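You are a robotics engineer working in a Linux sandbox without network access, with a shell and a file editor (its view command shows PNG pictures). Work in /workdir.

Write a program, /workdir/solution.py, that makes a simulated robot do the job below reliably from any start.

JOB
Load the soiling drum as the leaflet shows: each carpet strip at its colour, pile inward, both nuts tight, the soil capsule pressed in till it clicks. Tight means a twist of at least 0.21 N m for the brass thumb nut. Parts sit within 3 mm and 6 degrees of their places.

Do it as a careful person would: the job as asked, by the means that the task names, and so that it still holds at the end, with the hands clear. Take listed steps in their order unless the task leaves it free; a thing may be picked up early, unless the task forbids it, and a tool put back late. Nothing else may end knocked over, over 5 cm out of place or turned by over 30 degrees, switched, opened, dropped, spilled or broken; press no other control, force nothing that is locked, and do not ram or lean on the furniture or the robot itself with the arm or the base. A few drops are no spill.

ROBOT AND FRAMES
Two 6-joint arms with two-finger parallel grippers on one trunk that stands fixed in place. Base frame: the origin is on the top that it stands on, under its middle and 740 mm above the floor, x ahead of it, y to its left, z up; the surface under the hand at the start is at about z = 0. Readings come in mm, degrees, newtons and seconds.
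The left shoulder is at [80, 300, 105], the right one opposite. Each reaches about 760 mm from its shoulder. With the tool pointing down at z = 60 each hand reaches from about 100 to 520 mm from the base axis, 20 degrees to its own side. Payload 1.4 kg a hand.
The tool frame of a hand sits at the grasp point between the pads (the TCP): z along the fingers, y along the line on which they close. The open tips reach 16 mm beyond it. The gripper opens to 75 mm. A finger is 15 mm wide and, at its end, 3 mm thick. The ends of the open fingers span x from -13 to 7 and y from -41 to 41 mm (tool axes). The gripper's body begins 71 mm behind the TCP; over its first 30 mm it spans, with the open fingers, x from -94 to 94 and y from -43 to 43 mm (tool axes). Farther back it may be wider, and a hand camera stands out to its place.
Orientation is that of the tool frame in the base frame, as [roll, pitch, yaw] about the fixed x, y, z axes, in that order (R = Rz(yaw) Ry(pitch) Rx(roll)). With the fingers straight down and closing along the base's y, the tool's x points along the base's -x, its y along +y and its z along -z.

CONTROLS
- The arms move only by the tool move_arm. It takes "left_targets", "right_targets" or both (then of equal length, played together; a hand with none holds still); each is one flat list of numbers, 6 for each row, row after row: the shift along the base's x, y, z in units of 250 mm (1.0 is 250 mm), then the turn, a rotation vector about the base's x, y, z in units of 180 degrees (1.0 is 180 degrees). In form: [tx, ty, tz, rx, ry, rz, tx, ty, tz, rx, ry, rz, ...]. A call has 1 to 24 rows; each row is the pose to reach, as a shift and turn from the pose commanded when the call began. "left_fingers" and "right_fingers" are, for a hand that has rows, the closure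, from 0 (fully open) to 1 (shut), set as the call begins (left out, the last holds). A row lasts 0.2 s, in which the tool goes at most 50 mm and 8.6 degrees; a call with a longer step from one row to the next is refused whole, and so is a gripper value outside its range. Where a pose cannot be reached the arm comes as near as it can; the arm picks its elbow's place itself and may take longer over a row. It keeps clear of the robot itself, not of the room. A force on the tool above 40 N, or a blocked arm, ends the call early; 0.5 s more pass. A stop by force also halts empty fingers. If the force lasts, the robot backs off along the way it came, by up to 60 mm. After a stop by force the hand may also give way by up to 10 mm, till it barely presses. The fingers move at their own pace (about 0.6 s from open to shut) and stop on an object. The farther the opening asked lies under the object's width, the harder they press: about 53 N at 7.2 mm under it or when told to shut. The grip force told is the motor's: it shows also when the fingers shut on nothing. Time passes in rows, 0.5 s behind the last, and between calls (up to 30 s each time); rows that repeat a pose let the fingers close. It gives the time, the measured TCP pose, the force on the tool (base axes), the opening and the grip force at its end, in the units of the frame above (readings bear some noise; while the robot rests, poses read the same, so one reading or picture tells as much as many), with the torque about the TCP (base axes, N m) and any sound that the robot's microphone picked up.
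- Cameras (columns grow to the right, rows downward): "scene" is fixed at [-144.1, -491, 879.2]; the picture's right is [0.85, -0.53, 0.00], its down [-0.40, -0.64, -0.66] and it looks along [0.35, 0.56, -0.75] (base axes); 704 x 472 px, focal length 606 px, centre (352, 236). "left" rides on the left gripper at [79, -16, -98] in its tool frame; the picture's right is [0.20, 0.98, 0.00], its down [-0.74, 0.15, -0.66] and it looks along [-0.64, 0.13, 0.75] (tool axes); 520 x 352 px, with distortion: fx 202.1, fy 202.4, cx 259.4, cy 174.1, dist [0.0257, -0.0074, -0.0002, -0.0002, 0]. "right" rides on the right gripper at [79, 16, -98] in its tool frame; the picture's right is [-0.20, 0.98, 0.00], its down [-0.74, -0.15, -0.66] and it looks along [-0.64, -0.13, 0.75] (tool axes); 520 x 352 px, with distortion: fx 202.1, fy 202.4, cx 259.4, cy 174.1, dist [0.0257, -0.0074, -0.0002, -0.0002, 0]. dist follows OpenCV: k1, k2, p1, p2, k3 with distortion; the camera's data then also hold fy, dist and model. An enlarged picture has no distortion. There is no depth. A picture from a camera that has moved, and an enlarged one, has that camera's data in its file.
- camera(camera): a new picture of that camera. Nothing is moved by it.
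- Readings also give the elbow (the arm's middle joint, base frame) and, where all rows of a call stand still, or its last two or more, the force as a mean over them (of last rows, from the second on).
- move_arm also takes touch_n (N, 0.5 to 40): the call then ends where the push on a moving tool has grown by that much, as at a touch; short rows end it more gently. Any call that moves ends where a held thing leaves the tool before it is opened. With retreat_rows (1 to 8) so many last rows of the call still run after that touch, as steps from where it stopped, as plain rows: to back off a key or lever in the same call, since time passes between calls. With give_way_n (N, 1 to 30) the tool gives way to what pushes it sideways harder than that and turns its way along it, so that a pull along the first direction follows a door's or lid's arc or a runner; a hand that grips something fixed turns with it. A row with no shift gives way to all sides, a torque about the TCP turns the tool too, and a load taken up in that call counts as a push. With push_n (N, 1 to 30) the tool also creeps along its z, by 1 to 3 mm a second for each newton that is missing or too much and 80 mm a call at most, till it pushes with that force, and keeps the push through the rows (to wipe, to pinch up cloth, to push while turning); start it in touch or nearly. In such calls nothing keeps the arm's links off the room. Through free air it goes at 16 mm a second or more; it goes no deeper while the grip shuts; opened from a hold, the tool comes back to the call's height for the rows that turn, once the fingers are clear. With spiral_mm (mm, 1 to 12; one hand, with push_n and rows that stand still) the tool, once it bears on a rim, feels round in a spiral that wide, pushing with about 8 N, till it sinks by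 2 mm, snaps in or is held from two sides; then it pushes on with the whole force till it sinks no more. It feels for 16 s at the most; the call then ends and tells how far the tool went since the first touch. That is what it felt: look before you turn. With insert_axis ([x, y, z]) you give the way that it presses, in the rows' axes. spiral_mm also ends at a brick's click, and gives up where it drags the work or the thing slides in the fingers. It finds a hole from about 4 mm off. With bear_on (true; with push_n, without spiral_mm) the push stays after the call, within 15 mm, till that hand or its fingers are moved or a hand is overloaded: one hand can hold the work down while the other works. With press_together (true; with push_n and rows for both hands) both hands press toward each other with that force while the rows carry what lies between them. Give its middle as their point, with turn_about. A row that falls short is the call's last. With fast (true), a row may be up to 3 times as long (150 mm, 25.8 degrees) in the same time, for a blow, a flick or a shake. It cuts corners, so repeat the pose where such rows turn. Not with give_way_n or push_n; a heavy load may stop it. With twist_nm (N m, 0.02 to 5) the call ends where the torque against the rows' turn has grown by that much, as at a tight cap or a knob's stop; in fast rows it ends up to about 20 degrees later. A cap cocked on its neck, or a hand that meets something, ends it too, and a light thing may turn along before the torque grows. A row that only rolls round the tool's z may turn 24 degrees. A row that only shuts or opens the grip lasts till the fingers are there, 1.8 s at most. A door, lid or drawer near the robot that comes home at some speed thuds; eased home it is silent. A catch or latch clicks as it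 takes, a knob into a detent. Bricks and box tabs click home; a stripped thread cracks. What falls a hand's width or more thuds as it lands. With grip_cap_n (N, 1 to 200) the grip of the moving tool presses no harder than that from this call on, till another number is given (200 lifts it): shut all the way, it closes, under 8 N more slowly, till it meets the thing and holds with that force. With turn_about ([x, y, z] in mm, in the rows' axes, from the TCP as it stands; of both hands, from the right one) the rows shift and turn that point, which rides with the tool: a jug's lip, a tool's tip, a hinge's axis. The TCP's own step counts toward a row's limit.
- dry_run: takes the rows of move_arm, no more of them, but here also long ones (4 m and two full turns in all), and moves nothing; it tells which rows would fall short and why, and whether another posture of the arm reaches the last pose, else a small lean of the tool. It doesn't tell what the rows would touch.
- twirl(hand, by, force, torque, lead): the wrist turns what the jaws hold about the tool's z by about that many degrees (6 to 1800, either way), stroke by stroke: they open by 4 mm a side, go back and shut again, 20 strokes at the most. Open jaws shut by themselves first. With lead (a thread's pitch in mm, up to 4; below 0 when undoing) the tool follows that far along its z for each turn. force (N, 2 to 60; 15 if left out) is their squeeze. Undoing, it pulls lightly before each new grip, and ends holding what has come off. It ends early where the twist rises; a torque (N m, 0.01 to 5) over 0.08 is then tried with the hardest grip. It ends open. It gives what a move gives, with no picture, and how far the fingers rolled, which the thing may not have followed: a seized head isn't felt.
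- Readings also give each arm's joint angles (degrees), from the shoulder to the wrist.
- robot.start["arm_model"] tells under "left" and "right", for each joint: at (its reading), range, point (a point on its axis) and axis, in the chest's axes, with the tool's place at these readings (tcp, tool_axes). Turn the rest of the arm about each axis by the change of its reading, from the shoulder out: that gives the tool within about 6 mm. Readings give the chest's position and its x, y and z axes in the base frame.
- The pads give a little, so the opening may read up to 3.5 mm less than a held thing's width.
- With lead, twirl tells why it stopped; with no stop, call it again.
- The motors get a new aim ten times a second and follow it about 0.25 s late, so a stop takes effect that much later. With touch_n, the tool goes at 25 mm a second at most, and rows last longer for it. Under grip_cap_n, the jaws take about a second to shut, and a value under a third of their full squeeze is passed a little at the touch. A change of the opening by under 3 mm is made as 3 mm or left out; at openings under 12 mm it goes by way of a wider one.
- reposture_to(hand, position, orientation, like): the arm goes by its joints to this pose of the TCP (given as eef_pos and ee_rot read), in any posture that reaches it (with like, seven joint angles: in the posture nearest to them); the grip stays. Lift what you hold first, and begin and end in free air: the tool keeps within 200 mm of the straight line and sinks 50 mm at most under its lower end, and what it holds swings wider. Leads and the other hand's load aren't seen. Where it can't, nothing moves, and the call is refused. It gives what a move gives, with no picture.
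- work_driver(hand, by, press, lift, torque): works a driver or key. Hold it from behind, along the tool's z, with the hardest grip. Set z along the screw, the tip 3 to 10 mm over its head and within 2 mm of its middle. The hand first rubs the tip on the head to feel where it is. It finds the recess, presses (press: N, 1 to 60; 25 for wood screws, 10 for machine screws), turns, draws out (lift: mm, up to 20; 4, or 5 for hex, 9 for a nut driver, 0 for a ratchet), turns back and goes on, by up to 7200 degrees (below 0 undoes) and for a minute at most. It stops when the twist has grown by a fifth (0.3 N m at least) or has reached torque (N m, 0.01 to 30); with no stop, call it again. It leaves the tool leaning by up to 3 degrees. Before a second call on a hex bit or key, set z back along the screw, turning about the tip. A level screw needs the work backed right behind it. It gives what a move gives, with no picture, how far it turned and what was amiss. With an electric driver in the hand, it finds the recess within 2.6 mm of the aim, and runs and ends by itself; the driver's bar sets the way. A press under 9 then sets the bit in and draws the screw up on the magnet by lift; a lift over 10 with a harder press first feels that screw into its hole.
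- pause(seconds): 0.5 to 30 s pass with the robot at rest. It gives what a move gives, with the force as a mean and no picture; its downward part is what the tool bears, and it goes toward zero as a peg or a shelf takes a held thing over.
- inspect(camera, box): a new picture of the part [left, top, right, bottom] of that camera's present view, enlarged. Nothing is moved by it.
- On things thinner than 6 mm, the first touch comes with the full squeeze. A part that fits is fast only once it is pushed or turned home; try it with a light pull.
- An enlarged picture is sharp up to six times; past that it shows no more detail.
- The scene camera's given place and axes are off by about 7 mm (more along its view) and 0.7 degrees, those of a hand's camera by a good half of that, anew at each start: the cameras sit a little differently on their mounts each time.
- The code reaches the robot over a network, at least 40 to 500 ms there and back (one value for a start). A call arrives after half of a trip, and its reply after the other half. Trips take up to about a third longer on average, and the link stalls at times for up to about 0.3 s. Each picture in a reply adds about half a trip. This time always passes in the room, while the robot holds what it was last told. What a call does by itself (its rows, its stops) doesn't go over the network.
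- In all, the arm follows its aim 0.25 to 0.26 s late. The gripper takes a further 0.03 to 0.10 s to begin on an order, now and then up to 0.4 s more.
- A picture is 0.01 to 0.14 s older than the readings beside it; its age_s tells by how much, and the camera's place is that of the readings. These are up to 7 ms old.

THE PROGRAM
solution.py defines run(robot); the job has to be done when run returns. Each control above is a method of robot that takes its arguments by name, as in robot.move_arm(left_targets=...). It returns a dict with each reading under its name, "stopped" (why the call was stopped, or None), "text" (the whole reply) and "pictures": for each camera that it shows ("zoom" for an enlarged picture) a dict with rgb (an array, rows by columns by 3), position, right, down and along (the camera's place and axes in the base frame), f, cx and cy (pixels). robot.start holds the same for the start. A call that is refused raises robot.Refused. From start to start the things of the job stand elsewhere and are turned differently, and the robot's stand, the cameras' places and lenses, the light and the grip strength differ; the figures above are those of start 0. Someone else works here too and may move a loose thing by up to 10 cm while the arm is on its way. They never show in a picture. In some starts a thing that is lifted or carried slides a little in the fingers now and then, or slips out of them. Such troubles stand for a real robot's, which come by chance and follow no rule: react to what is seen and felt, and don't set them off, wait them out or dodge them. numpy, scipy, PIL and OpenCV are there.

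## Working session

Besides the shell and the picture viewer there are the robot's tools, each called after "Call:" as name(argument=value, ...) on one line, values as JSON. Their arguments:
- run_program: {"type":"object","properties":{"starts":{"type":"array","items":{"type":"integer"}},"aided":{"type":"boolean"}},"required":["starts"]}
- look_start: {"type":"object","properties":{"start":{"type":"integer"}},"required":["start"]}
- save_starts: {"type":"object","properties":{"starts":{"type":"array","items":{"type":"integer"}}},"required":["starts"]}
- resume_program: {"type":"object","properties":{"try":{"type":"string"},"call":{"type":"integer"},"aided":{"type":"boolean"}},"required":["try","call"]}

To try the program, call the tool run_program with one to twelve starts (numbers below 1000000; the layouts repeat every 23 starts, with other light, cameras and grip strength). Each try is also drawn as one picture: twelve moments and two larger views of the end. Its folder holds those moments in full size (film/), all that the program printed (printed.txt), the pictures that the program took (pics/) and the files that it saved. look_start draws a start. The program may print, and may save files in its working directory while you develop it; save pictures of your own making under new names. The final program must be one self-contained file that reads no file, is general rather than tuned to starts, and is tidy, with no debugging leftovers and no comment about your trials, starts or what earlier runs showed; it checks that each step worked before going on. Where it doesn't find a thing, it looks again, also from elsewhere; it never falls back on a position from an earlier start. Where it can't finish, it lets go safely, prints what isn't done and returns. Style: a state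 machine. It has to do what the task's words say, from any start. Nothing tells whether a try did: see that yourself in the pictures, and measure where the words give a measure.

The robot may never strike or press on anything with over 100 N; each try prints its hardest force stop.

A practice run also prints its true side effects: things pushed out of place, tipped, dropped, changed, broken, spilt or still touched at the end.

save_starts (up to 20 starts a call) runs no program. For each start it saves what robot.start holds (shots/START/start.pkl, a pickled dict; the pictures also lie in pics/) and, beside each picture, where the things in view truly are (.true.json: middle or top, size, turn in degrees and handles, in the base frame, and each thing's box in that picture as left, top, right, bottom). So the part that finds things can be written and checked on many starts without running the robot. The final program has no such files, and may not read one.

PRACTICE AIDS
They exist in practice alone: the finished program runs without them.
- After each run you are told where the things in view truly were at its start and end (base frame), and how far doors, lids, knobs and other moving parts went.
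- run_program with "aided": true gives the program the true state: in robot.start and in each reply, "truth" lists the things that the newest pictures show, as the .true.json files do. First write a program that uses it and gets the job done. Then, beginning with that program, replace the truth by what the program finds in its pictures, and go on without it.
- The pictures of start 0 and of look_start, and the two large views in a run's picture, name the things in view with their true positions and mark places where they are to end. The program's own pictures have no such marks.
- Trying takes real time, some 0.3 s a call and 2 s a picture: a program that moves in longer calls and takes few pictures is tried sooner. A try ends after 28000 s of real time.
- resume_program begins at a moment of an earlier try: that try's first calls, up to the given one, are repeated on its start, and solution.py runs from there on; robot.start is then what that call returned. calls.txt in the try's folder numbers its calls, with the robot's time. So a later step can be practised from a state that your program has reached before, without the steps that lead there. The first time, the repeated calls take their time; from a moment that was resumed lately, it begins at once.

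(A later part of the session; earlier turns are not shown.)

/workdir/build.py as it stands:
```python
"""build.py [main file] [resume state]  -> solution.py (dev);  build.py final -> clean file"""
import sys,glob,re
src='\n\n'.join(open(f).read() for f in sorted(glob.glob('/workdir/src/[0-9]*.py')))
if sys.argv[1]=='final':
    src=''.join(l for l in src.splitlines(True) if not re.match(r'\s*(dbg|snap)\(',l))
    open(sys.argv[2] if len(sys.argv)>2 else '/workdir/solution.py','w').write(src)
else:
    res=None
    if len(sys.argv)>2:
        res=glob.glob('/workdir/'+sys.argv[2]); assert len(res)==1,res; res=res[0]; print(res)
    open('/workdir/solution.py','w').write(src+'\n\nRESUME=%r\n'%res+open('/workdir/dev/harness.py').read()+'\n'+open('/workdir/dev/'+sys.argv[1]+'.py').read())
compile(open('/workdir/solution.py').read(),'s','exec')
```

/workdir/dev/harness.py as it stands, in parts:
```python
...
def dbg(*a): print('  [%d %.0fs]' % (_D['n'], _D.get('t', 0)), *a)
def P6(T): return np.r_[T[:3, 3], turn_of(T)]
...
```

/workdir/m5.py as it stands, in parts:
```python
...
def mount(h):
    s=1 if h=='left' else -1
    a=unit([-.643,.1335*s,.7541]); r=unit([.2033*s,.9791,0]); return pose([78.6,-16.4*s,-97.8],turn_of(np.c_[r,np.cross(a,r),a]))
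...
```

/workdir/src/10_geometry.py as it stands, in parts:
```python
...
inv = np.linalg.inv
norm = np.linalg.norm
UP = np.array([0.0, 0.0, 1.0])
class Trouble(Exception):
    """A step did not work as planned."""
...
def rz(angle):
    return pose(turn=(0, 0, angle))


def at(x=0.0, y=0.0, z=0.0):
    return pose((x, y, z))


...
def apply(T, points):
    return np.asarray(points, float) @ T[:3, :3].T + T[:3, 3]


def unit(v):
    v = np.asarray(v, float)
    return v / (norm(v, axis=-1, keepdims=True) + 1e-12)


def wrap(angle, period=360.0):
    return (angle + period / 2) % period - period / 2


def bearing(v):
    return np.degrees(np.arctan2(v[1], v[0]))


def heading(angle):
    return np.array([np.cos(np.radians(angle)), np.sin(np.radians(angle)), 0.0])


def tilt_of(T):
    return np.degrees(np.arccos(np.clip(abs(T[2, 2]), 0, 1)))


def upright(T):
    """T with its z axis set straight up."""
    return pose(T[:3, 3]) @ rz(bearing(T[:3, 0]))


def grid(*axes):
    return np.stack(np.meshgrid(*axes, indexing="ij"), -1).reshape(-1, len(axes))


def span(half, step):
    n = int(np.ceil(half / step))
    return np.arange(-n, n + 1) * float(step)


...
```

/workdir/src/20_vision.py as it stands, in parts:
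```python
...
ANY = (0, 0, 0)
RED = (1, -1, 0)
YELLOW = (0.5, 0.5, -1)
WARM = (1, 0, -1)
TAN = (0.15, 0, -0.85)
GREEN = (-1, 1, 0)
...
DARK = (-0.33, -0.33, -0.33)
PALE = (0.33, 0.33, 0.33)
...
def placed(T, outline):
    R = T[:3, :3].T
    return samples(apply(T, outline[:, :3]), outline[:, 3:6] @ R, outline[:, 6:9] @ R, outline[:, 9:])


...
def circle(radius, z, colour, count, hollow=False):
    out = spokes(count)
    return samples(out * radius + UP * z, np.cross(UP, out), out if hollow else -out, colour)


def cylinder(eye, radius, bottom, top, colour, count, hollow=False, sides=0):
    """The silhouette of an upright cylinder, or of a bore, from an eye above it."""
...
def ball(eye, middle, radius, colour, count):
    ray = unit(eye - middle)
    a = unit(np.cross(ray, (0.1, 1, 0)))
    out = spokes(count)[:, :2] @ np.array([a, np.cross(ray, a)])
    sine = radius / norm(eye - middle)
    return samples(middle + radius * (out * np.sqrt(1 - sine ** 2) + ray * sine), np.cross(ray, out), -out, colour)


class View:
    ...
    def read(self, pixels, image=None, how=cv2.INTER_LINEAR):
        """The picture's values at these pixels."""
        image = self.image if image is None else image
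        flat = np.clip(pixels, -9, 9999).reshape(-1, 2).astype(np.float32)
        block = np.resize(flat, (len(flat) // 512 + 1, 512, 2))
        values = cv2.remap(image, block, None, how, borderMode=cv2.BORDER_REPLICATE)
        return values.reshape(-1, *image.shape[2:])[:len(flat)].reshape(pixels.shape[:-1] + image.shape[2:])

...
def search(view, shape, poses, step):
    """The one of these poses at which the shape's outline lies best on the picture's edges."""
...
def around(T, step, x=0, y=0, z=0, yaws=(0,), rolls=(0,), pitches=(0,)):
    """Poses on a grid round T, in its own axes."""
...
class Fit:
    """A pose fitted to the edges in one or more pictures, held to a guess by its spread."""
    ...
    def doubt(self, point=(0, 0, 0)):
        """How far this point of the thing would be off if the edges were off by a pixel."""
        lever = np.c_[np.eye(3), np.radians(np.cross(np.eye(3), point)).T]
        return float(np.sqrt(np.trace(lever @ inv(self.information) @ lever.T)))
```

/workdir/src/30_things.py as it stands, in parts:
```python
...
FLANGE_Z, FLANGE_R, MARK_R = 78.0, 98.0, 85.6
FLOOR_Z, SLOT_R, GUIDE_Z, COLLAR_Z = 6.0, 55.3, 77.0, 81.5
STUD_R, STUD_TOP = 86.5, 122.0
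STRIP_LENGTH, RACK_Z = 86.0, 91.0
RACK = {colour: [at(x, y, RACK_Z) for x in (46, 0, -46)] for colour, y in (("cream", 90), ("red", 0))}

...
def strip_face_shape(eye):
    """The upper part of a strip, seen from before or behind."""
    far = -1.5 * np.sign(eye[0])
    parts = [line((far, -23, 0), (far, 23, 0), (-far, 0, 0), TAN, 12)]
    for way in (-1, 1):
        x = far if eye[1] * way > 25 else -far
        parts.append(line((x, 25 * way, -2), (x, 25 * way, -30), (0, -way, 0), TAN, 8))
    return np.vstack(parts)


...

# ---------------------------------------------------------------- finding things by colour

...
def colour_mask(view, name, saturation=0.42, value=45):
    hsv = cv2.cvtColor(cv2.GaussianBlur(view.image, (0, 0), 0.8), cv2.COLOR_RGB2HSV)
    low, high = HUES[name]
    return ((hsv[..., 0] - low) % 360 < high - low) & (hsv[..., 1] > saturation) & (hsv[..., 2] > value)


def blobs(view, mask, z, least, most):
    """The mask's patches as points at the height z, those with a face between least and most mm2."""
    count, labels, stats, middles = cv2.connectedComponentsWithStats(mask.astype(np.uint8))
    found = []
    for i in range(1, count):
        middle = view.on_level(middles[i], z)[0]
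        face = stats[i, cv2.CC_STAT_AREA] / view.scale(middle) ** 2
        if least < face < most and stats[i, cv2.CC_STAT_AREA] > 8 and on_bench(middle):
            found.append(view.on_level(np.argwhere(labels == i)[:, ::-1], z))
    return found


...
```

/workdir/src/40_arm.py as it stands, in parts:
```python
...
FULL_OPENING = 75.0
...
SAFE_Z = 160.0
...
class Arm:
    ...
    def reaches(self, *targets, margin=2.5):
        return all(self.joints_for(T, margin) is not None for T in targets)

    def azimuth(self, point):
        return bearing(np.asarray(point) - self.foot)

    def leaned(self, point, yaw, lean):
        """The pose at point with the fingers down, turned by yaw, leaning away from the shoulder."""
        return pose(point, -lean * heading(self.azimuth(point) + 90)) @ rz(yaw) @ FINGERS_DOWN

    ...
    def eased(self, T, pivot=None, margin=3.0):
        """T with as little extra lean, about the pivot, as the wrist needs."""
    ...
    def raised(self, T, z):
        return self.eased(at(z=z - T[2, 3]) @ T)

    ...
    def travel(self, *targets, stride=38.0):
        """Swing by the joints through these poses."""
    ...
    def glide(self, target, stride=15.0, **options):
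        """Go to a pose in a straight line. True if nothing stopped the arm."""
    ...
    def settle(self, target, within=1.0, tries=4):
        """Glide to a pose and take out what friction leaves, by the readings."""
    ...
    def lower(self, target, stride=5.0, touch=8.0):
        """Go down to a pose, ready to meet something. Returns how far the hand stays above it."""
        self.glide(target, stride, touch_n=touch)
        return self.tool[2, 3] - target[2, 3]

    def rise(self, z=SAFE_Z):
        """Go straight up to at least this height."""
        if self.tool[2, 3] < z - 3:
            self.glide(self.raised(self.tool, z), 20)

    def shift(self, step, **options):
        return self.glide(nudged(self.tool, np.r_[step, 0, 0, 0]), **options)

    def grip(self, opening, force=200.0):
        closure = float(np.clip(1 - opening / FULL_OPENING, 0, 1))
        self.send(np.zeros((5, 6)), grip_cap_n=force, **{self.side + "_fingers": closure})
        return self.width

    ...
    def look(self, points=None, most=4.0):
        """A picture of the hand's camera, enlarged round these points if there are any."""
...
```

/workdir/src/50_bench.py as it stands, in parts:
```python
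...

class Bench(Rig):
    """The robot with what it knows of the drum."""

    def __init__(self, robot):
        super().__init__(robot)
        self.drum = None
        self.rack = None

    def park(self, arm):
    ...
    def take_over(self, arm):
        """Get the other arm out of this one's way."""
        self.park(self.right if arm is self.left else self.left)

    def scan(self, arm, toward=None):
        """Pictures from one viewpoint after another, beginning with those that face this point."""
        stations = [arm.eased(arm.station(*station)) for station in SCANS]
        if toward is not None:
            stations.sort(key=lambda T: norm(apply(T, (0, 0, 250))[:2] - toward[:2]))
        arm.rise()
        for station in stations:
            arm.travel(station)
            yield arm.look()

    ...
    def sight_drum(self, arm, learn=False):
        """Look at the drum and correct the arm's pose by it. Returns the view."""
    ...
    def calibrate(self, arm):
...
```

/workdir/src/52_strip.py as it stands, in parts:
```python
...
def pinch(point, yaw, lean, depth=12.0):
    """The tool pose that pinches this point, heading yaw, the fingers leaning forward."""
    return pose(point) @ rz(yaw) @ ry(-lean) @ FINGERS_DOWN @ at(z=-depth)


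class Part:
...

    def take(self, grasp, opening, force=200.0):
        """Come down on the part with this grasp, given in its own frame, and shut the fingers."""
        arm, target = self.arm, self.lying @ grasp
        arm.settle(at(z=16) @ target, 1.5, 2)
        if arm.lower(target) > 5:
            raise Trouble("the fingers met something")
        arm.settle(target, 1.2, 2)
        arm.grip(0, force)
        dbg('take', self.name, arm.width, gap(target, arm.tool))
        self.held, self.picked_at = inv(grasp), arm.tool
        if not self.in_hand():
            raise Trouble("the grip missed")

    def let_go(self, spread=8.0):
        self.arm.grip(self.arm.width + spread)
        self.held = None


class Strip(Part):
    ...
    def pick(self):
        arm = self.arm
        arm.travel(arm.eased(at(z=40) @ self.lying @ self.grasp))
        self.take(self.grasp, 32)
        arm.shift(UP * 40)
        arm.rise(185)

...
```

View /workdir/v/a.png

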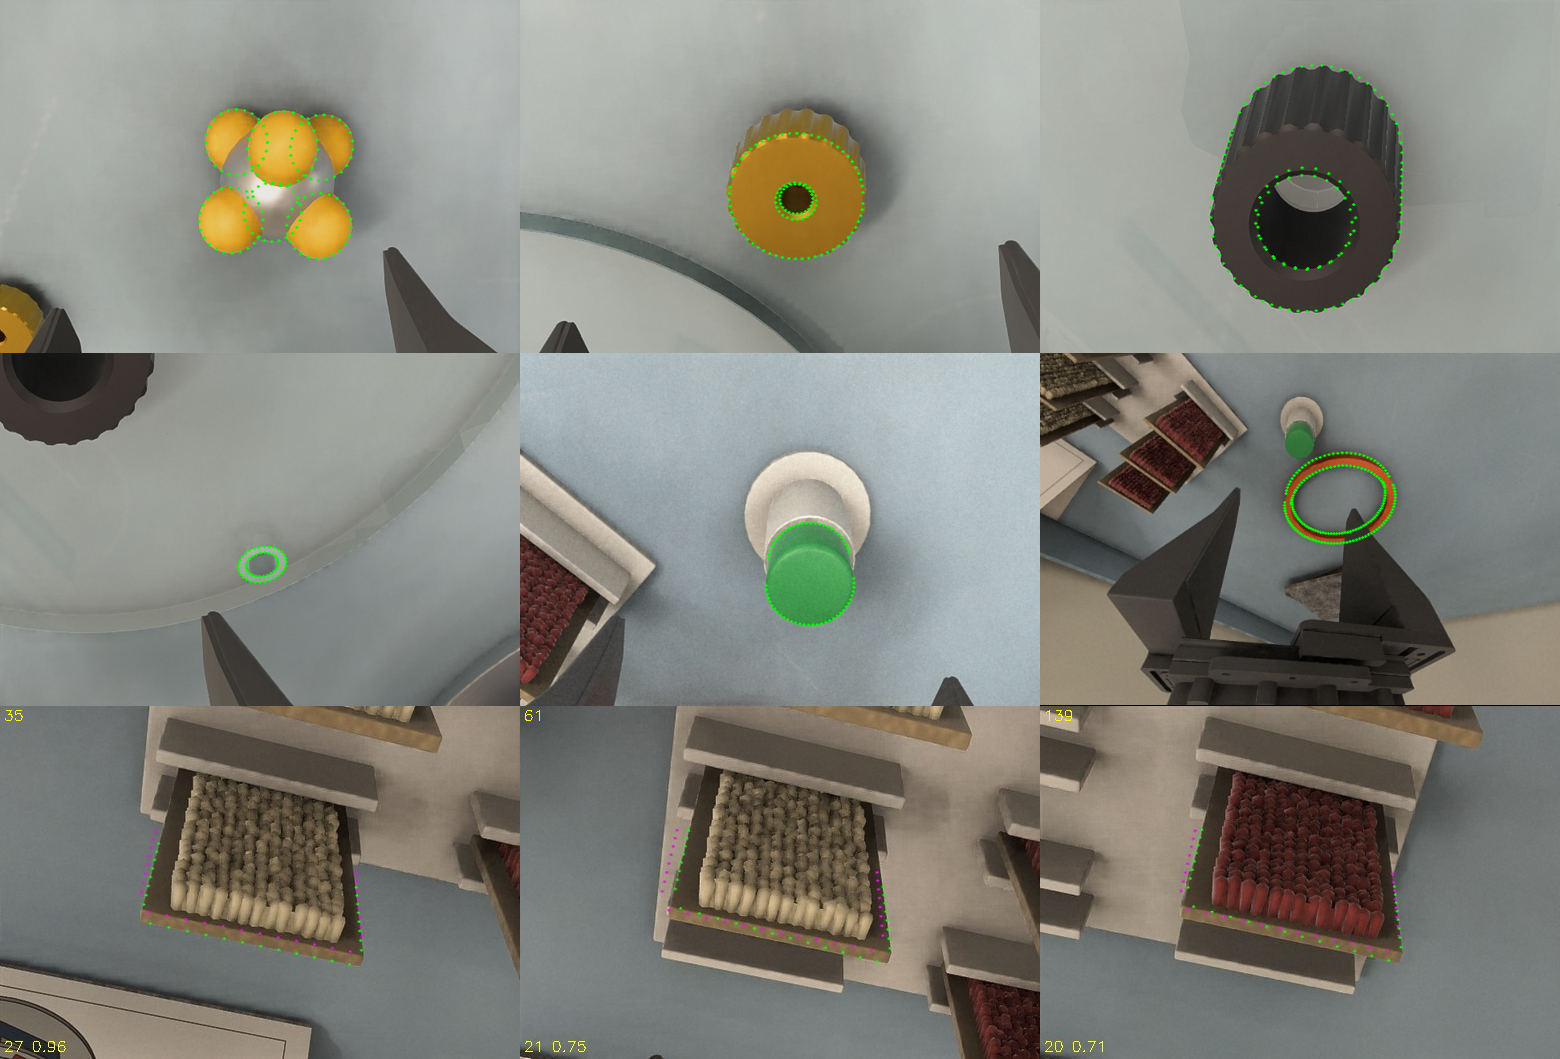

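```bash
cd /workdir && python3 - <<'E'
s=open('/workdir/src/30_things.py').read()
s=s.replace("(far, 23, 0), (-far, 0, 0), TAN, 12)]","(far, 23, 0), (-far, 0, 0), WARM, 12)]")
s=s.replace('''# ---------------------------------------------------------------- finding''','''def tumbler_shape(eye):
    """The tumbler's balls. It stands on three; its x axis points at one of the upper ones."""
    parts = []
    for middle in BALLS:
        rim = ball(eye, middle, BALL_R, YELLOW, 20)
        rays = unit(rim[:, :3] - eye)
        for other, radius in [(UP * TUMBLER_Z, CORE_R)] + [(b, BALL_R - 0.1) for b in BALLS]:
            covered = norm(np.cross(rays, other - eye), axis=1) < radius
            if radius == CORE_R:
                covered &= norm(rim[:, :3] - eye, axis=1) > norm(other - eye) - 14
            rim, rays = rim[~covered], rays[~covered]
        parts.append(rim)
    return np.vstack(parts)


def ring_shape(eye):
    return np.vstack([cylinder(eye, RING_OUTER, 0, RING_HEIGHT, RED, 60),
                      cylinder(eye, RING_INNER, 0, RING_HEIGHT, RED, 60, hollow=True)])


def knob_shape(eye):
    return cylinder(eye, KNOB_R, LID_THICK, KNOB_TOP, DARK, 36, sides=6)


def holes_shape(eye):
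    """The pale rims of the lid's holes, which lie on its y axis."""
    rims = np.vstack([circle(6.2, LID_THICK, PALE, 20), circle(4.1, LID_THICK, PALE, 12, hollow=True)])
    return np.vstack([placed(at(0, y), rims) for y in (-STUD_R, STUD_R)])


def lid_shape(eye):
    return np.vstack([knob_shape(eye), holes_shape(eye), cylinder(eye, LID_R, 0, LID_THICK, ANY, 48)])


def nut_shape(eye):
    return np.vstack([circle(NUT_R, NUT_HEIGHT, YELLOW, 40), circle(3.3, NUT_HEIGHT - 1, DARK, 12)])


def capsule_shape(eye):
    """The capsule's green head. The origin is the middle of its top."""
    return cylinder(eye, HEAD_R, -HEAD_HEIGHT, -0.7, GREEN, 48, sides=3)


# ---------------------------------------------------------------- finding''')
s=s.replace('''RACK = {''','''TUMBLER_Z, CORE_R, BALL_R = 19.3, 16.0, 9.1
BALLS = np.array([UP * TUMBLER_Z + 14.5 * heading(60 * k) + UP * 10.25 * (-1) ** k for k in range(6)])
RING_INNER, RING_OUTER, RING_HEIGHT = 68.7, 78.5, 16.0
LID_R, LID_THICK, KNOB_R, KNOB_TOP = 98.0, 5.0, 17.0, 34.0
NUT_R, NUT_HEIGHT = 13.6, 20.0
HEAD_R, HEAD_HEIGHT, CAPSULE_LENGTH, HOLDER_Z = 13.0, 16.0, 60.0, 64.0
RACK = {''')
s=s.replace('''def blobs(''','''def dark_mask(view):
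    grey = cv2.GaussianBlur(view.image, (0, 0), 0.8).max(-1)
    return grey < 0.55 * np.median(grey[:len(grey) // 2])


def merged(mask, pixels):
    return cv2.morphologyEx(mask.astype(np.uint8), cv2.MORPH_CLOSE, np.ones((pixels, pixels), np.uint8))


def blobs(''')
open('/workdir/src/30_things.py','w').write(s)

s=open('/workdir/src/50_bench.py').read()
s=s.replace('''    def scan(self''','''    def clearance(self, arm, T, opening):
        """How far the gripper at T stays from the drum, the rack, the mast and the arm's own foot."""
        points = [(x, way * (opening / 2 + thick), z) for way in (-1, 1) for x, thick, z in GRIPPER]
        points = apply(T, np.vstack([points, arm.mount[:3, 3] + grid((-14, 14), (-14, 14), (-14, 14))]))
        posts = [(self.drum[:3, 3], FLANGE_R + 2, 135), (arm.foot, 60, 170), (np.zeros(3), 55, 60), (np.zeros(3), 30, 400)]
        posts += [(apply(self.rack @ place, (0, 0, 0)), 45, 35) for places in RACK.values() for place in places]
        return min(np.maximum(norm(points[:, :2] - middle[:2], axis=1) - radius, points[:, 2] - top).min()
                   for middle, radius, top in posts)

    def scan(self''')
s=s.replace('''class Bench''','''# Corners of a finger in the tool frame: x, its thickness there, z.
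GRIPPER = [(6, 4, 16), (-8, 4, 16), (6, 13, -24), (-36, 13, -26), (-62, 16, -39), (6, 20, -60), (-94, 20, -65)]


class Bench''')
open('/workdir/src/50_bench.py','w').write(s)
s=open('/workdir/src/52_strip.py').read()
s=s.replace("def take(self, grasp, opening, force=200.0):","def take(self, grasp, force=200.0):").replace("self.take(self.grasp, 32)","self.take(self.grasp)")
open('/workdir/src/52_strip.py','w').write(s)
E
cat > src/54_loose.py <<'E'
class LoosePart(Part):
    """A part that lies anywhere on the top, and may be moved while the hand is on its way."""

    shape = None
    size = 0.0
    level = 0.0
    yaws = (0,)
    opening = FULL_OPENING
    force = 200.0

    def spots(self, view):
        """Places in this view where the part may be."""
        raise NotImplementedError

    def grasps(self):
        """Tool poses that grip the part where it lies, the better ones first."""
        raise NotImplementedError

    def extent(self, T, margin):
        return apply(T, grid(*[(-self.size - margin, self.size + margin)] * 2, (0,)))

    def fit(self, view, guess, reach, yaws):
        step = max(1.5, reach / 10)
        start = search(view, self.shape, around(guess, step, reach, reach, 0, yaws), step)
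        fit = Fit([(view, self.shape)], start, (5, 5, 2, 0.7, 0.7, 5), (2 * step, 2, 1, 0.7))
        dbg('fit', self.name, P6(fit.T), P6(inv(guess) @ fit.T)[:3], fit.hits, round(fit.share, 2))
        return upright(fit.T) if fit.share > 0.55 and fit.hits > 30 else None

    def spot_in(self, arm, view):
        """The part's pose, if it is at one of the likely places of this view."""
        for spot in self.spots(view)[:3]:
            if norm(spot[:2] - self.bench.drum[:2, 3]) > FLANGE_R:
                guess = at(spot[0], spot[1], self.level)
                found = self.fit(arm.look(self.extent(guess, 30)), guess, 20, self.yaws)
                if found is not None:
                    return found
        return None

    def find(self):
        self.arm.grip(FULL_OPENING)
        for view in self.bench.scan(self.arm, None if self.lying is None else self.lying[:3, 3]):
            found = self.spot_in(self.arm, view)
            if found is not None:
                self.lying = found
                return
        raise Trouble("it is not found")

    def choose_grasp(self):
        best, room = None, 0.0
        for T in self.grasps():
            if self.arm.reaches(T, at(z=18) @ T, margin=3):
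                clearance = min(20.0, self.bench.clearance(self.arm, T, self.opening))
                if clearance > room:
                    best, room = T, clearance
                if room == 20.0:
                    break
        if best is None:
            raise Trouble("it cannot be gripped where it lies")
        return inv(self.lying) @ best

    def pick(self):
        arm = self.arm
        grasp = self.choose_grasp()
        arm.travel(arm.raised(self.lying @ grasp, SAFE_Z))
        arm.grip(self.opening)
        for height, reach in ((55, 15), (25, 5)):
            arm.glide(arm.eased(at(z=height) @ self.lying @ grasp), 20)
            found = self.fit(arm.look(self.extent(self.lying, reach + 8)), self.lying, reach, (0,))
            if found is None:
                raise Trouble("it is no longer where it was")
            self.lying = found
        self.take(grasp, self.force)
        arm.shift(UP * 18)

    def carry_over(self, target):
        """Take the part to a place at the drum, above the studs."""
        self.arm.rise(SAFE_Z + 5)
        self.arm.travel(self.arm.eased(target @ inv(self.held), target[:3, 3]))


def middles(patches):
    return [patch.mean(0) for patch in sorted(patches, key=len, reverse=True)]


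class Tumbler(LoosePart):
    name = "tumbler"
    widths = (38, 47)
    shape = staticmethod(tumbler_shape)
    size = 30.0
    yaws = span(56, 8)
    opening = 62.0
    LEAN = 23.0

    def spots(self, view):
        return middles(blobs(view, merged(colour_mask(view, "yellow", 0.5), 9), TUMBLER_Z, 750, 3500))

    def grasps(self):
        """Across two of the upper balls."""
        for turn, lean in ((0, self.LEAN), (0, 10), (180, self.LEAN), (180, 10), (0, 0), (180, 0)):
            for yaw in (60, 180, 300):
                yield self.lying @ pinch(7.25 * heading(yaw) + UP * BALLS[0, 2], yaw + turn, lean, 10)

    def place(self):
        arm, drum = self.arm, self.bench.drum
        # The fingers' corners need the room between the piles, and the camera has to miss the studs.
        yaw = min((30, 150, 210, 330), key=lambda a: abs(wrap(bearing(drum[:3, 0]) + a - arm.azimuth(drum[:3, 3]))))
        above = drum @ pinch(7 * heading(yaw) + UP * (STUD_TOP + 40), yaw, self.LEAN, 10)
        arm.rise(SAFE_Z + 10)
        arm.travel(arm.eased(above, apply(above, UP * 10)))
        self.bench.sight_drum(arm)
        lowest = apply(above @ self.held, BALLS)[:, 2].min() - BALL_R
        arm.settle(arm.eased(at(z=FLANGE_Z - lowest) @ above))
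        arm.settle(at(z=45 - lowest) @ above)
        lag = arm.lower(at(z=FLOOR_Z + 4 - lowest) @ above, touch=4)
        dbg('lag', lag, arm.force)
        arm.look()
        if lag > 14:
            raise Trouble("it does not go down into the drum")
        self.let_go(5)
        arm.shift(UP * 50)
        arm.rise()

    def check(self):
        arm, drum = self.arm, self.bench.drum
        self.bench.sight_drum(arm)
        guess = drum @ at(z=FLOOR_Z)
        found = self.fit(arm.look(self.extent(guess, 20)), guess, 22, self.yaws)
        return found is not None


class Ring(LoosePart):
    name = "seal ring"
    widths = (5, 12.5)
    shape = staticmethod(ring_shape)
    size = RING_OUTER
    opening = 34.0

    def spots(self, view):
        """The centres of circles through the orange patches."""
        found = []
        for patch in sorted(blobs(view, colour_mask(view, "orange", 0.6), 8, 900, 15000), key=len, reverse=True):
            xy = patch[:, :2]
            x, y, rest = np.linalg.lstsq(np.c_[2 * xy, np.ones(len(xy))], (xy ** 2).sum(1), rcond=None)[0]
            if 55 ** 2 < rest + x * x + y * y < 95 ** 2:
                found.append(np.array([x, y, 0]))
        return found

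    def grasps(self):
        """By the wall, with the ring to the left of the fingers."""
        middle = self.lying[:3, 3]
        for lean, roll in grid((0, 10, 20, 30), (-55, -70, -40, -85, -25, -10, 10, 30)):
            yaw = self.arm.azimuth(middle) + roll
            yield pinch(middle + (RING_INNER + RING_OUTER) / 2 * heading(yaw - 90) + UP * 8, yaw, lean)

    def measure(self):
        arm = self.arm
        view = arm.look()
        start = search(view, ring_shape, around(self.carried, 1.5, 4, 4, 6, (0,), span(4, 2), span(4, 2)), 1.5)
        fit = Fit([(view, ring_shape)], self.carried, (3, 3, 3, 3, 3, 0.1), (3, 2, 1, 0.7), start)
        dbg('held', P6(inv(self.carried) @ fit.T), round(fit.share, 2), fit.doubt(), arm.width)
        if fit.share > 0.4:
            self.held = inv(arm.tool) @ fit.T

    def over(self, z, aside=(0, 0)):
        """The tool pose that has the ring round the drum's axis at the height z."""
        drum = self.bench.drum
        side = min((0, 180), key=lambda a: norm(apply(drum, 70 * heading(a)) - self.arm.foot))
        ring = drum @ at(*aside, z) @ rz(side - bearing(inv(self.held)[:3, 3]))
        return self.arm.eased(ring @ inv(self.held), ring[:3, 3], 1.5)

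    def place(self):
        arm = self.arm
        arm.rise(SAFE_Z + 5)
        arm.travel(self.over(STUD_TOP + 18))
        self.bench.sight_drum(arm)
        self.measure()
        arm.settle(self.over(STUD_TOP + 8))
        arm.settle(self.over(97))
        self.bench.sight_drum(arm)
        self.measure()
        arm.settle(self.over(COLLAR_Z + 5), 0.6, 3)
        dbg('aim', P6(inv(self.bench.drum) @ self.carried))
        lag = arm.lower(self.over(FLANGE_Z - 2), 3, 6)
        dbg('lag', lag, arm.force)
        self.measure()
        self.let_go(6)
        arm.shift(UP * 45)

    def check(self):
        arm = self.arm
        arm.rise()
        middle = self.bench.drum[:3, 3]
        arm.travel(arm.eased(arm.leaned(middle + UP * 170, arm.azimuth(middle), 10)))
        view = self.bench.sight_drum(arm)
        seat = self.bench.drum @ at(z=FLANGE_Z)
        fit = Fit([(view, ring_shape)], seat, (4, 4, 3, 3, 3, 0.1), (5, 3, 1.5, 0.8))
        off = inv(seat) @ fit.T
        dbg('check', P6(off), fit.share)
        return fit.share > 0.5 and norm(off[:3, 3]) < 2 and tilt_of(off) < 1


class Lid(LoosePart):
    name = "lid"
    widths = (29, 37)
    shape = staticmethod(lid_shape)
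    size = 85.0
    opening = 56.0
    LEAN = 25.0

    def spots(self, view):
        return middles(blobs(view, dark_mask(view), KNOB_TOP / 2, 650, 2200))

    def fit(self, view, guess, reach, yaws):
        knob = search(view, knob_shape, around(guess, 1.5, reach, reach), 1.5)
        knob = Fit([(view, knob_shape)], knob, (5, 5, 1, 0.3, 0.3, 0.1), (3, 2, 1))
        if knob.share < 0.6:
            return None
        turns = span(90, 1) if reach >= 20 else span(4, 1)
        start = search(view, holes_shape, around(knob.T, 1.5, 3, 3, 0, turns), 1.0)
        fit = Fit([(view, lid_shape)], start, (5, 5, 2, 0.7, 0.7, 3), (3, 2, 1, 0.7), contrast=5)
        dbg('fit', self.name, P6(fit.T), P6(inv(guess) @ fit.T)[:3], fit.hits, round(fit.share, 2), knob.share)
        return upright(fit.T) if fit.share > 0.5 else None

    def grasps(self):
        """By the knob, turned so that the arm reaches the drum and the camera sees both holes there."""
        drum = self.bench.drum
        toward = wrap(self.arm.azimuth(drum[:3, 3]) - bearing(drum[:3, 0]), 180)
        for roll, turn in grid((20, 10, 0, 30), (0, 180)):
            yield self.lying @ pinch(UP * (KNOB_TOP - 11), toward - roll * np.sign(toward) + turn, self.LEAN)

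    def measure(self):
        arm = self.arm
        view = arm.look(apply(self.carried, grid((-20, 20), (-105, 105), (0,))))
        start = search(view, holes_shape, around(self.carried, 1.5, 3, 3, 4, span(3, 1), span(2, 2), span(4, 2)), 1.0)
        fit = Fit([(view, lid_shape)], self.carried, (2, 2, 3, 2, 2, 2), (2, 1, 0.7), start, 5)
        dbg('held', P6(inv(self.carried) @ fit.T), round(fit.share, 2), fit.doubt((0, 86, 0)), fit.doubt((0, -86, 0)), arm.width)
        if fit.share > 0.4:
            self.held = inv(arm.tool) @ fit.T

    def over(self, z, aside=(0, 0), turn=0.0):
        drum = self.bench.drum
        lids = [drum @ at(*aside, z) @ rz(a + turn) for a in (0, 180)]
        lid = min(lids, key=lambda T: (T @ inv(self.held))[:3, 0] @ heading(self.arm.azimuth(drum[:3, 3])))
        return self.arm.eased(lid @ inv(self.held), lid[:3, 3], 1.5)

    def place(self):
        arm = self.arm
        self.measure()
        arm.rise(SAFE_Z + 15)
        arm.travel(self.over(STUD_TOP + 18))
        self.bench.sight_drum(arm)
        self.measure()
        arm.glide(self.over(STUD_TOP + 8))
        self.bench.sight_drum(arm)
        self.measure()
        arm.settle(self.over(STUD_TOP + 4), 0.6, 3)
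        dbg('aim', P6(inv(self.bench.drum) @ self.carried))
        lag = arm.lower(self.over(STUD_TOP - 10), 3, 6)
        dbg('lag', lag, arm.force)
        self.measure()
        if lag > 4:
            raise Trouble("it does not go over the studs")
        lag = arm.lower(self.over(FLANGE_Z + RING_HEIGHT - 2), 4, 6)
        dbg('lag', lag, arm.force)
        self.measure()
        self.let_go(14)
        arm.shift(UP * 30)

    def check(self):
        arm = self.arm
        arm.rise()
        self.bench.sight_drum(arm)
        return True
E
cat > dev/m3.py <<'E'
def main(job):
    b=job.bench
    b.take_over(b.right); b.calibrate(b.right)
    job.parts=[Tumbler(b,b.right),Ring(b,b.left),Lid(b,b.right)]; job.state='find'
    while job.state != "end":
        job.step()
E
ls runs/009_start2/state* | tail -2; tail -3 runs/009_start2/calls.txt; python3 build.py m3 'runs/009_start2/state_0186_stop*'
```

```text
runs/009_start2/state_0184_check.pkl
runs/009_start2/state_0187_stop.pkl
186 337.7 s inspect
187 339.0 s move_arm
188 342.5 s move_arm
Traceback (most recent call last):
  File "/workdir/build.py", line 10, in <module>
    res=glob.glob('/workdir/'+sys.argv[2]); assert len(res)==1,res; res=res[0]; print(res)
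                                                   ^^^^^^^^^^^
AssertionError: []
```

Call:
resume_program(try="009_start2", call=187)

```text
start 2: the program ran to its end; ended at 339 s after 0 calls; force stops 0; side effects: none; picture: runs/010_start2/film.png
truly, at the start (base frame, mm): cream carpet strip middle [312.0, 285.0, 48.0], turned -90.0 degrees; red carpet strip middle [312.0, 375.0, 48.0], turned -90.0 degrees; cream carpet strip middle [358.0, 285.0, 48.0], turned -90.0 degrees; red carpet strip middle [358.0, 375.0, 48.0], turned -90.0 degrees; cream carpet strip middle [404.0, 285.0, 48.0], turned -90.0 degrees; red carpet strip middle [404.0, 375.0, 48.0], turned -90.0 degrees; studded tumbler middle [121.0, -130.0, 19.0], turned -123.0 degrees; orange seal ring middle [265.0, 565.0, 8.0], turned -104.0 degrees; clear drum lid middle [367.0, -151.0, 17.0], turned -89.0 degrees; brass thumb nut middle [157.0, 48.0, 10.0], turned -60.0 degrees; brass thumb nut middle [207.0, -136.0, 10.0], turned -109.0 degrees; soil capsule middle [240.0, 440.0, 34.0], turned -90.0 degrees; notebook middle [575.0, -370.0, 7.0], turned -86.0 degrees; soiling drum middle [295.0, 110.0, 61.0], turned -90.0 degrees; leaflet middle [585.0, 111.0, 133.0], turned -90.0 degrees
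truly, at the end (base frame, mm): cream carpet strip middle [269.0, 66.0, 49.0], turned 150.0 degrees; red carpet strip middle [244.0, 111.0, 49.0], turned 90.0 degrees; cream carpet strip middle [270.0, 154.0, 49.0], turned 30.0 degrees; red carpet strip middle [321.0, 66.0, 49.0], turned -150.0 degrees; cream carpet strip middle [346.0, 110.0, 49.0], turned -90.0 degrees; red carpet strip middle [320.0, 154.0, 49.0], turned -30.0 degrees; studded tumbler middle [121.0, -130.0, 19.0], turned -123.0 degrees; orange seal ring middle [265.0, 565.0, 8.0], turned -104.0 degrees; clear drum lid middle [367.0, -151.0, 17.0], turned -89.0 degrees; brass thumb nut middle [157.0, 48.0, 10.0], turned -60.0 degrees; brass thumb nut middle [207.0, -136.0, 10.0], turned -109.0 degrees; soil capsule middle [240.0, 440.0, 34.0], turned -90.0 degrees; soiling drum middle [295.0, 110.0, 61.0], turned -90.0 degrees; leaflet middle [585.0, 111.0, 133.0], turned -90.0 degrees; notebook middle [575.0, -370.0, 7.0], turned -86.0 degrees
Traceback (most recent call last):
  File "solution.py", line 1202, in run
    job = Job(r)
  File "solution.py", line 1065, in __init__
    self.bench = Bench(robot)
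                 ~~~~~^^^^^^^
  File "solution.py", line 822, in __init__
    super().__init__(robot)
    ~~~~~~~~~~~~~~~~^^^^^^^
  File "solution.py", line 794, in __init__
    self.left, self.right = Arm(self, "left"), Arm(self, "right")
                            ~~~^^^^^^^^^^^^^^
  File "solution.py", line 582, in __init__
    self.optics = start["pictures"][side]
                  ~~~~~~~~~~~~~~~~~^^^^^^
KeyError: 'left'

real 0 s cpu 1 s calls 0 robot 0 s
```

```bash
cd /workdir && ls && wc -l src/*.py dev/*.py && cat build.py && cat dev/harness.py dev/m3.py dev/all.py
```

```text
build.py
cams5.pkl
dev
devlib.py
drumfit.py
kin.py
lib0.py
m1.py
m2.py
m3.py
m4.py
m5.py
pics
runs
shots
solution.py
src
start0
t1.py
t2.py
t3.py
t4.py
t5.py
tools_montage.py
v
vis0.py
  101 src/10_geometry.py
  236 src/20_vision.py
  226 src/30_things.py
  291 src/40_arm.py
  109 src/50_bench.py
  150 src/52_strip.py
  273 src/54_loose.py
   75 src/60_job.py
    3 dev/all.py
   74 dev/harness.py
   37 dev/m1.py
   50 dev/m2.py
    6 dev/m3.py
 1631 total
"""build.py [main file] [resume state]  -> solution.py (dev);  build.py final -> clean file"""
import sys,glob,re
src='\n\n'.join(open(f).read() for f in sorted(glob.glob('/workdir/src/[0-9]*.py')))
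if sys.argv[1]=='final':
    src=''.join(l for l in src.splitlines(True) if not re.match(r'\s*(dbg|snap)\(',l))
    open(sys.argv[2] if len(sys.argv)>2 else '/workdir/solution.py','w').write(src)
else:
    res=None
    if len(sys.argv)>2:
        res=glob.glob('/workdir/'+sys.argv[2]); assert len(res)==1,res; res=res[0]; print(res)
    open('/workdir/solution.py','w').write(src+'\n\nRESUME=%r\n'%res+open('/workdir/dev/harness.py').read()+'\n'+open('/workdir/dev/'+sys.argv[1]+'.py').read())
compile(open('/workdir/solution.py').read(),'s','exec')
# ---- dev harness
import pickle as _pk, io as _io, os as _os, time as _tm, types as _ty, traceback as _tb
np.set_printoptions(precision=2, suppress=True, linewidth=200)
_D = dict(n=0, log=[], ov=0, overlays=True)
_print = print
def print(*a, **k):
    with open('dbg.txt', 'a') as f: _print(*a, file=f)
    if not (a and str(a[0]).startswith('  ')): _print(*a)
class _Proxy:
    def __init__(s, r): s._r = r; s.start = r.start; s.Refused = r.Refused
    def __getattr__(s, name):
        f = getattr(s._r, name)
        def g(**kw):
            try:
                out = f(**kw)
            except s.Refused as e:
                print('   [%d] REFUSED' % _D['n'], name, e); raise
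            _D['n'] += 1
            if 't' in out: _D['t'] = out['t']
            if 'truth' in out: _D['truth'] = out['truth']
            _D['log'].append(('call', _D['n'], name, kw, {k: v for k, v in out.items() if k != 'pictures'}))
            for p in out.get('pictures', {}).values(): p['n'] = _D['n']
            if out.get('stopped'): print('   [%d] stopped:' % _D['n'], out['stopped'])
            if name in ('twirl',): print('   [%d]' % _D['n'], {k: v for k, v in out.items() if k not in _D['keys']})
            else:
                for k in out:
                    if k not in _D['keys'] and name not in ('camera', 'inspect'): print('   [%d] %s: %s' % (_D['n'], k, out[k]))
            return out
        return g
def dbg(*a): print('  [%d %.0fs]' % (_D['n'], _D.get('t', 0)), *a)
def P6(T): return np.r_[T[:3, 3], turn_of(T)]
_vi = View.__init__
def _vinit(s, picture, T=None):
    _vi(s, picture, T); s.n = picture.get('n', 0)
    if s.n: _D['log'].append(('view', s.n, s.T.copy(), {k: v for k, v in picture.items() if k != 'rgb'}))
View.__init__ = _vinit
_fi = Fit.__init__
def _finit(s, sights, guess, *a, **k):
    _fi(s, sights, guess, *a, **k)
    _D['log'].append(('fit', _D['n'], [v.n for v, _ in sights], guess, s.T, s.hits, s.share))
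    if _D['overlays']:
        v, shape = sights[-1]
        im = np.clip(v.image, 0, 255).astype(np.uint8)[..., ::-1].copy()
        for T, col in ((guess, (255, 0, 255)), (s.T, (0, 255, 0))):
            for u in v.project(placed(T, shape(apply(inv(T), v.eye)))[:, :3]):
                if np.abs(u).max() < 2000: cv2.circle(im, tuple(int(x) for x in np.round(u * 16)), 12, col, -1, cv2.LINE_AA, 4)
        cv2.putText(im, '%d %.2f' % (s.hits, s.share), (3, 345), 0, 0.5, (0, 255, 255), 1)
        _D['ov'] += 1
        cv2.imwrite('ov_%04d_%04d.jpg' % (v.n, _D['ov']), im, [1, 88])
Fit.__init__ = _finit
class _PK(_pk.Pickler):
    def persistent_id(s, o):
        if isinstance(o, _Proxy): return 'robot'
        if isinstance(o, (type, _ty.FunctionType)) and globals().get(o.__name__) is o: return 'g:' + o.__name__
class _UP(_pk.Unpickler):
    def persistent_load(s, i): return _D['robot'] if i == 'robot' else globals()[i[2:]]
def snap(job, tag=''):
    with open('state_%04d_%s.pkl' % (_D['n'], tag), 'wb') as f: _PK(f).dump((job, _D['n'], _D['keys']))
_run = run
def run(robot):
    r = _D['robot'] = _Proxy(robot); _D['keys'] = set(robot.start) | {'left_mean force', 'right_mean force', "left joints allow a turn about the tool's z of", "right joints allow a turn about the tool's z of", 'stopped', 'text', 'pictures', 'truth'}
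    if 'truth' in robot.start: _D['truth'] = robot.start['truth']
    t0 = _tm.time()
    try:
        if RESUME:
            job, _D['n'], _D['keys'] = _UP(open(RESUME, 'rb')).load()
        else:
            job = Job(r)
        main(job)
    except Exception:
        print(_tb.format_exc())
    finally:
        _pk.dump(_D['log'], open('log.pkl', 'wb'))
        print('real %.0f s cpu %.0f s calls %d robot %.0f s' % (_tm.time() - t0, _tm.process_time(), _D['n'], _D.get('t', 0)))
def main(job):
    b=job.bench
    b.take_over(b.right); b.calibrate(b.right)
    job.parts=[Tumbler(b,b.right),Ring(b,b.left),Lid(b,b.right)]; job.state='find'
    while job.state != "end":
        job.step()
def main(job):
    while job.state != "end":
        job.step()
```

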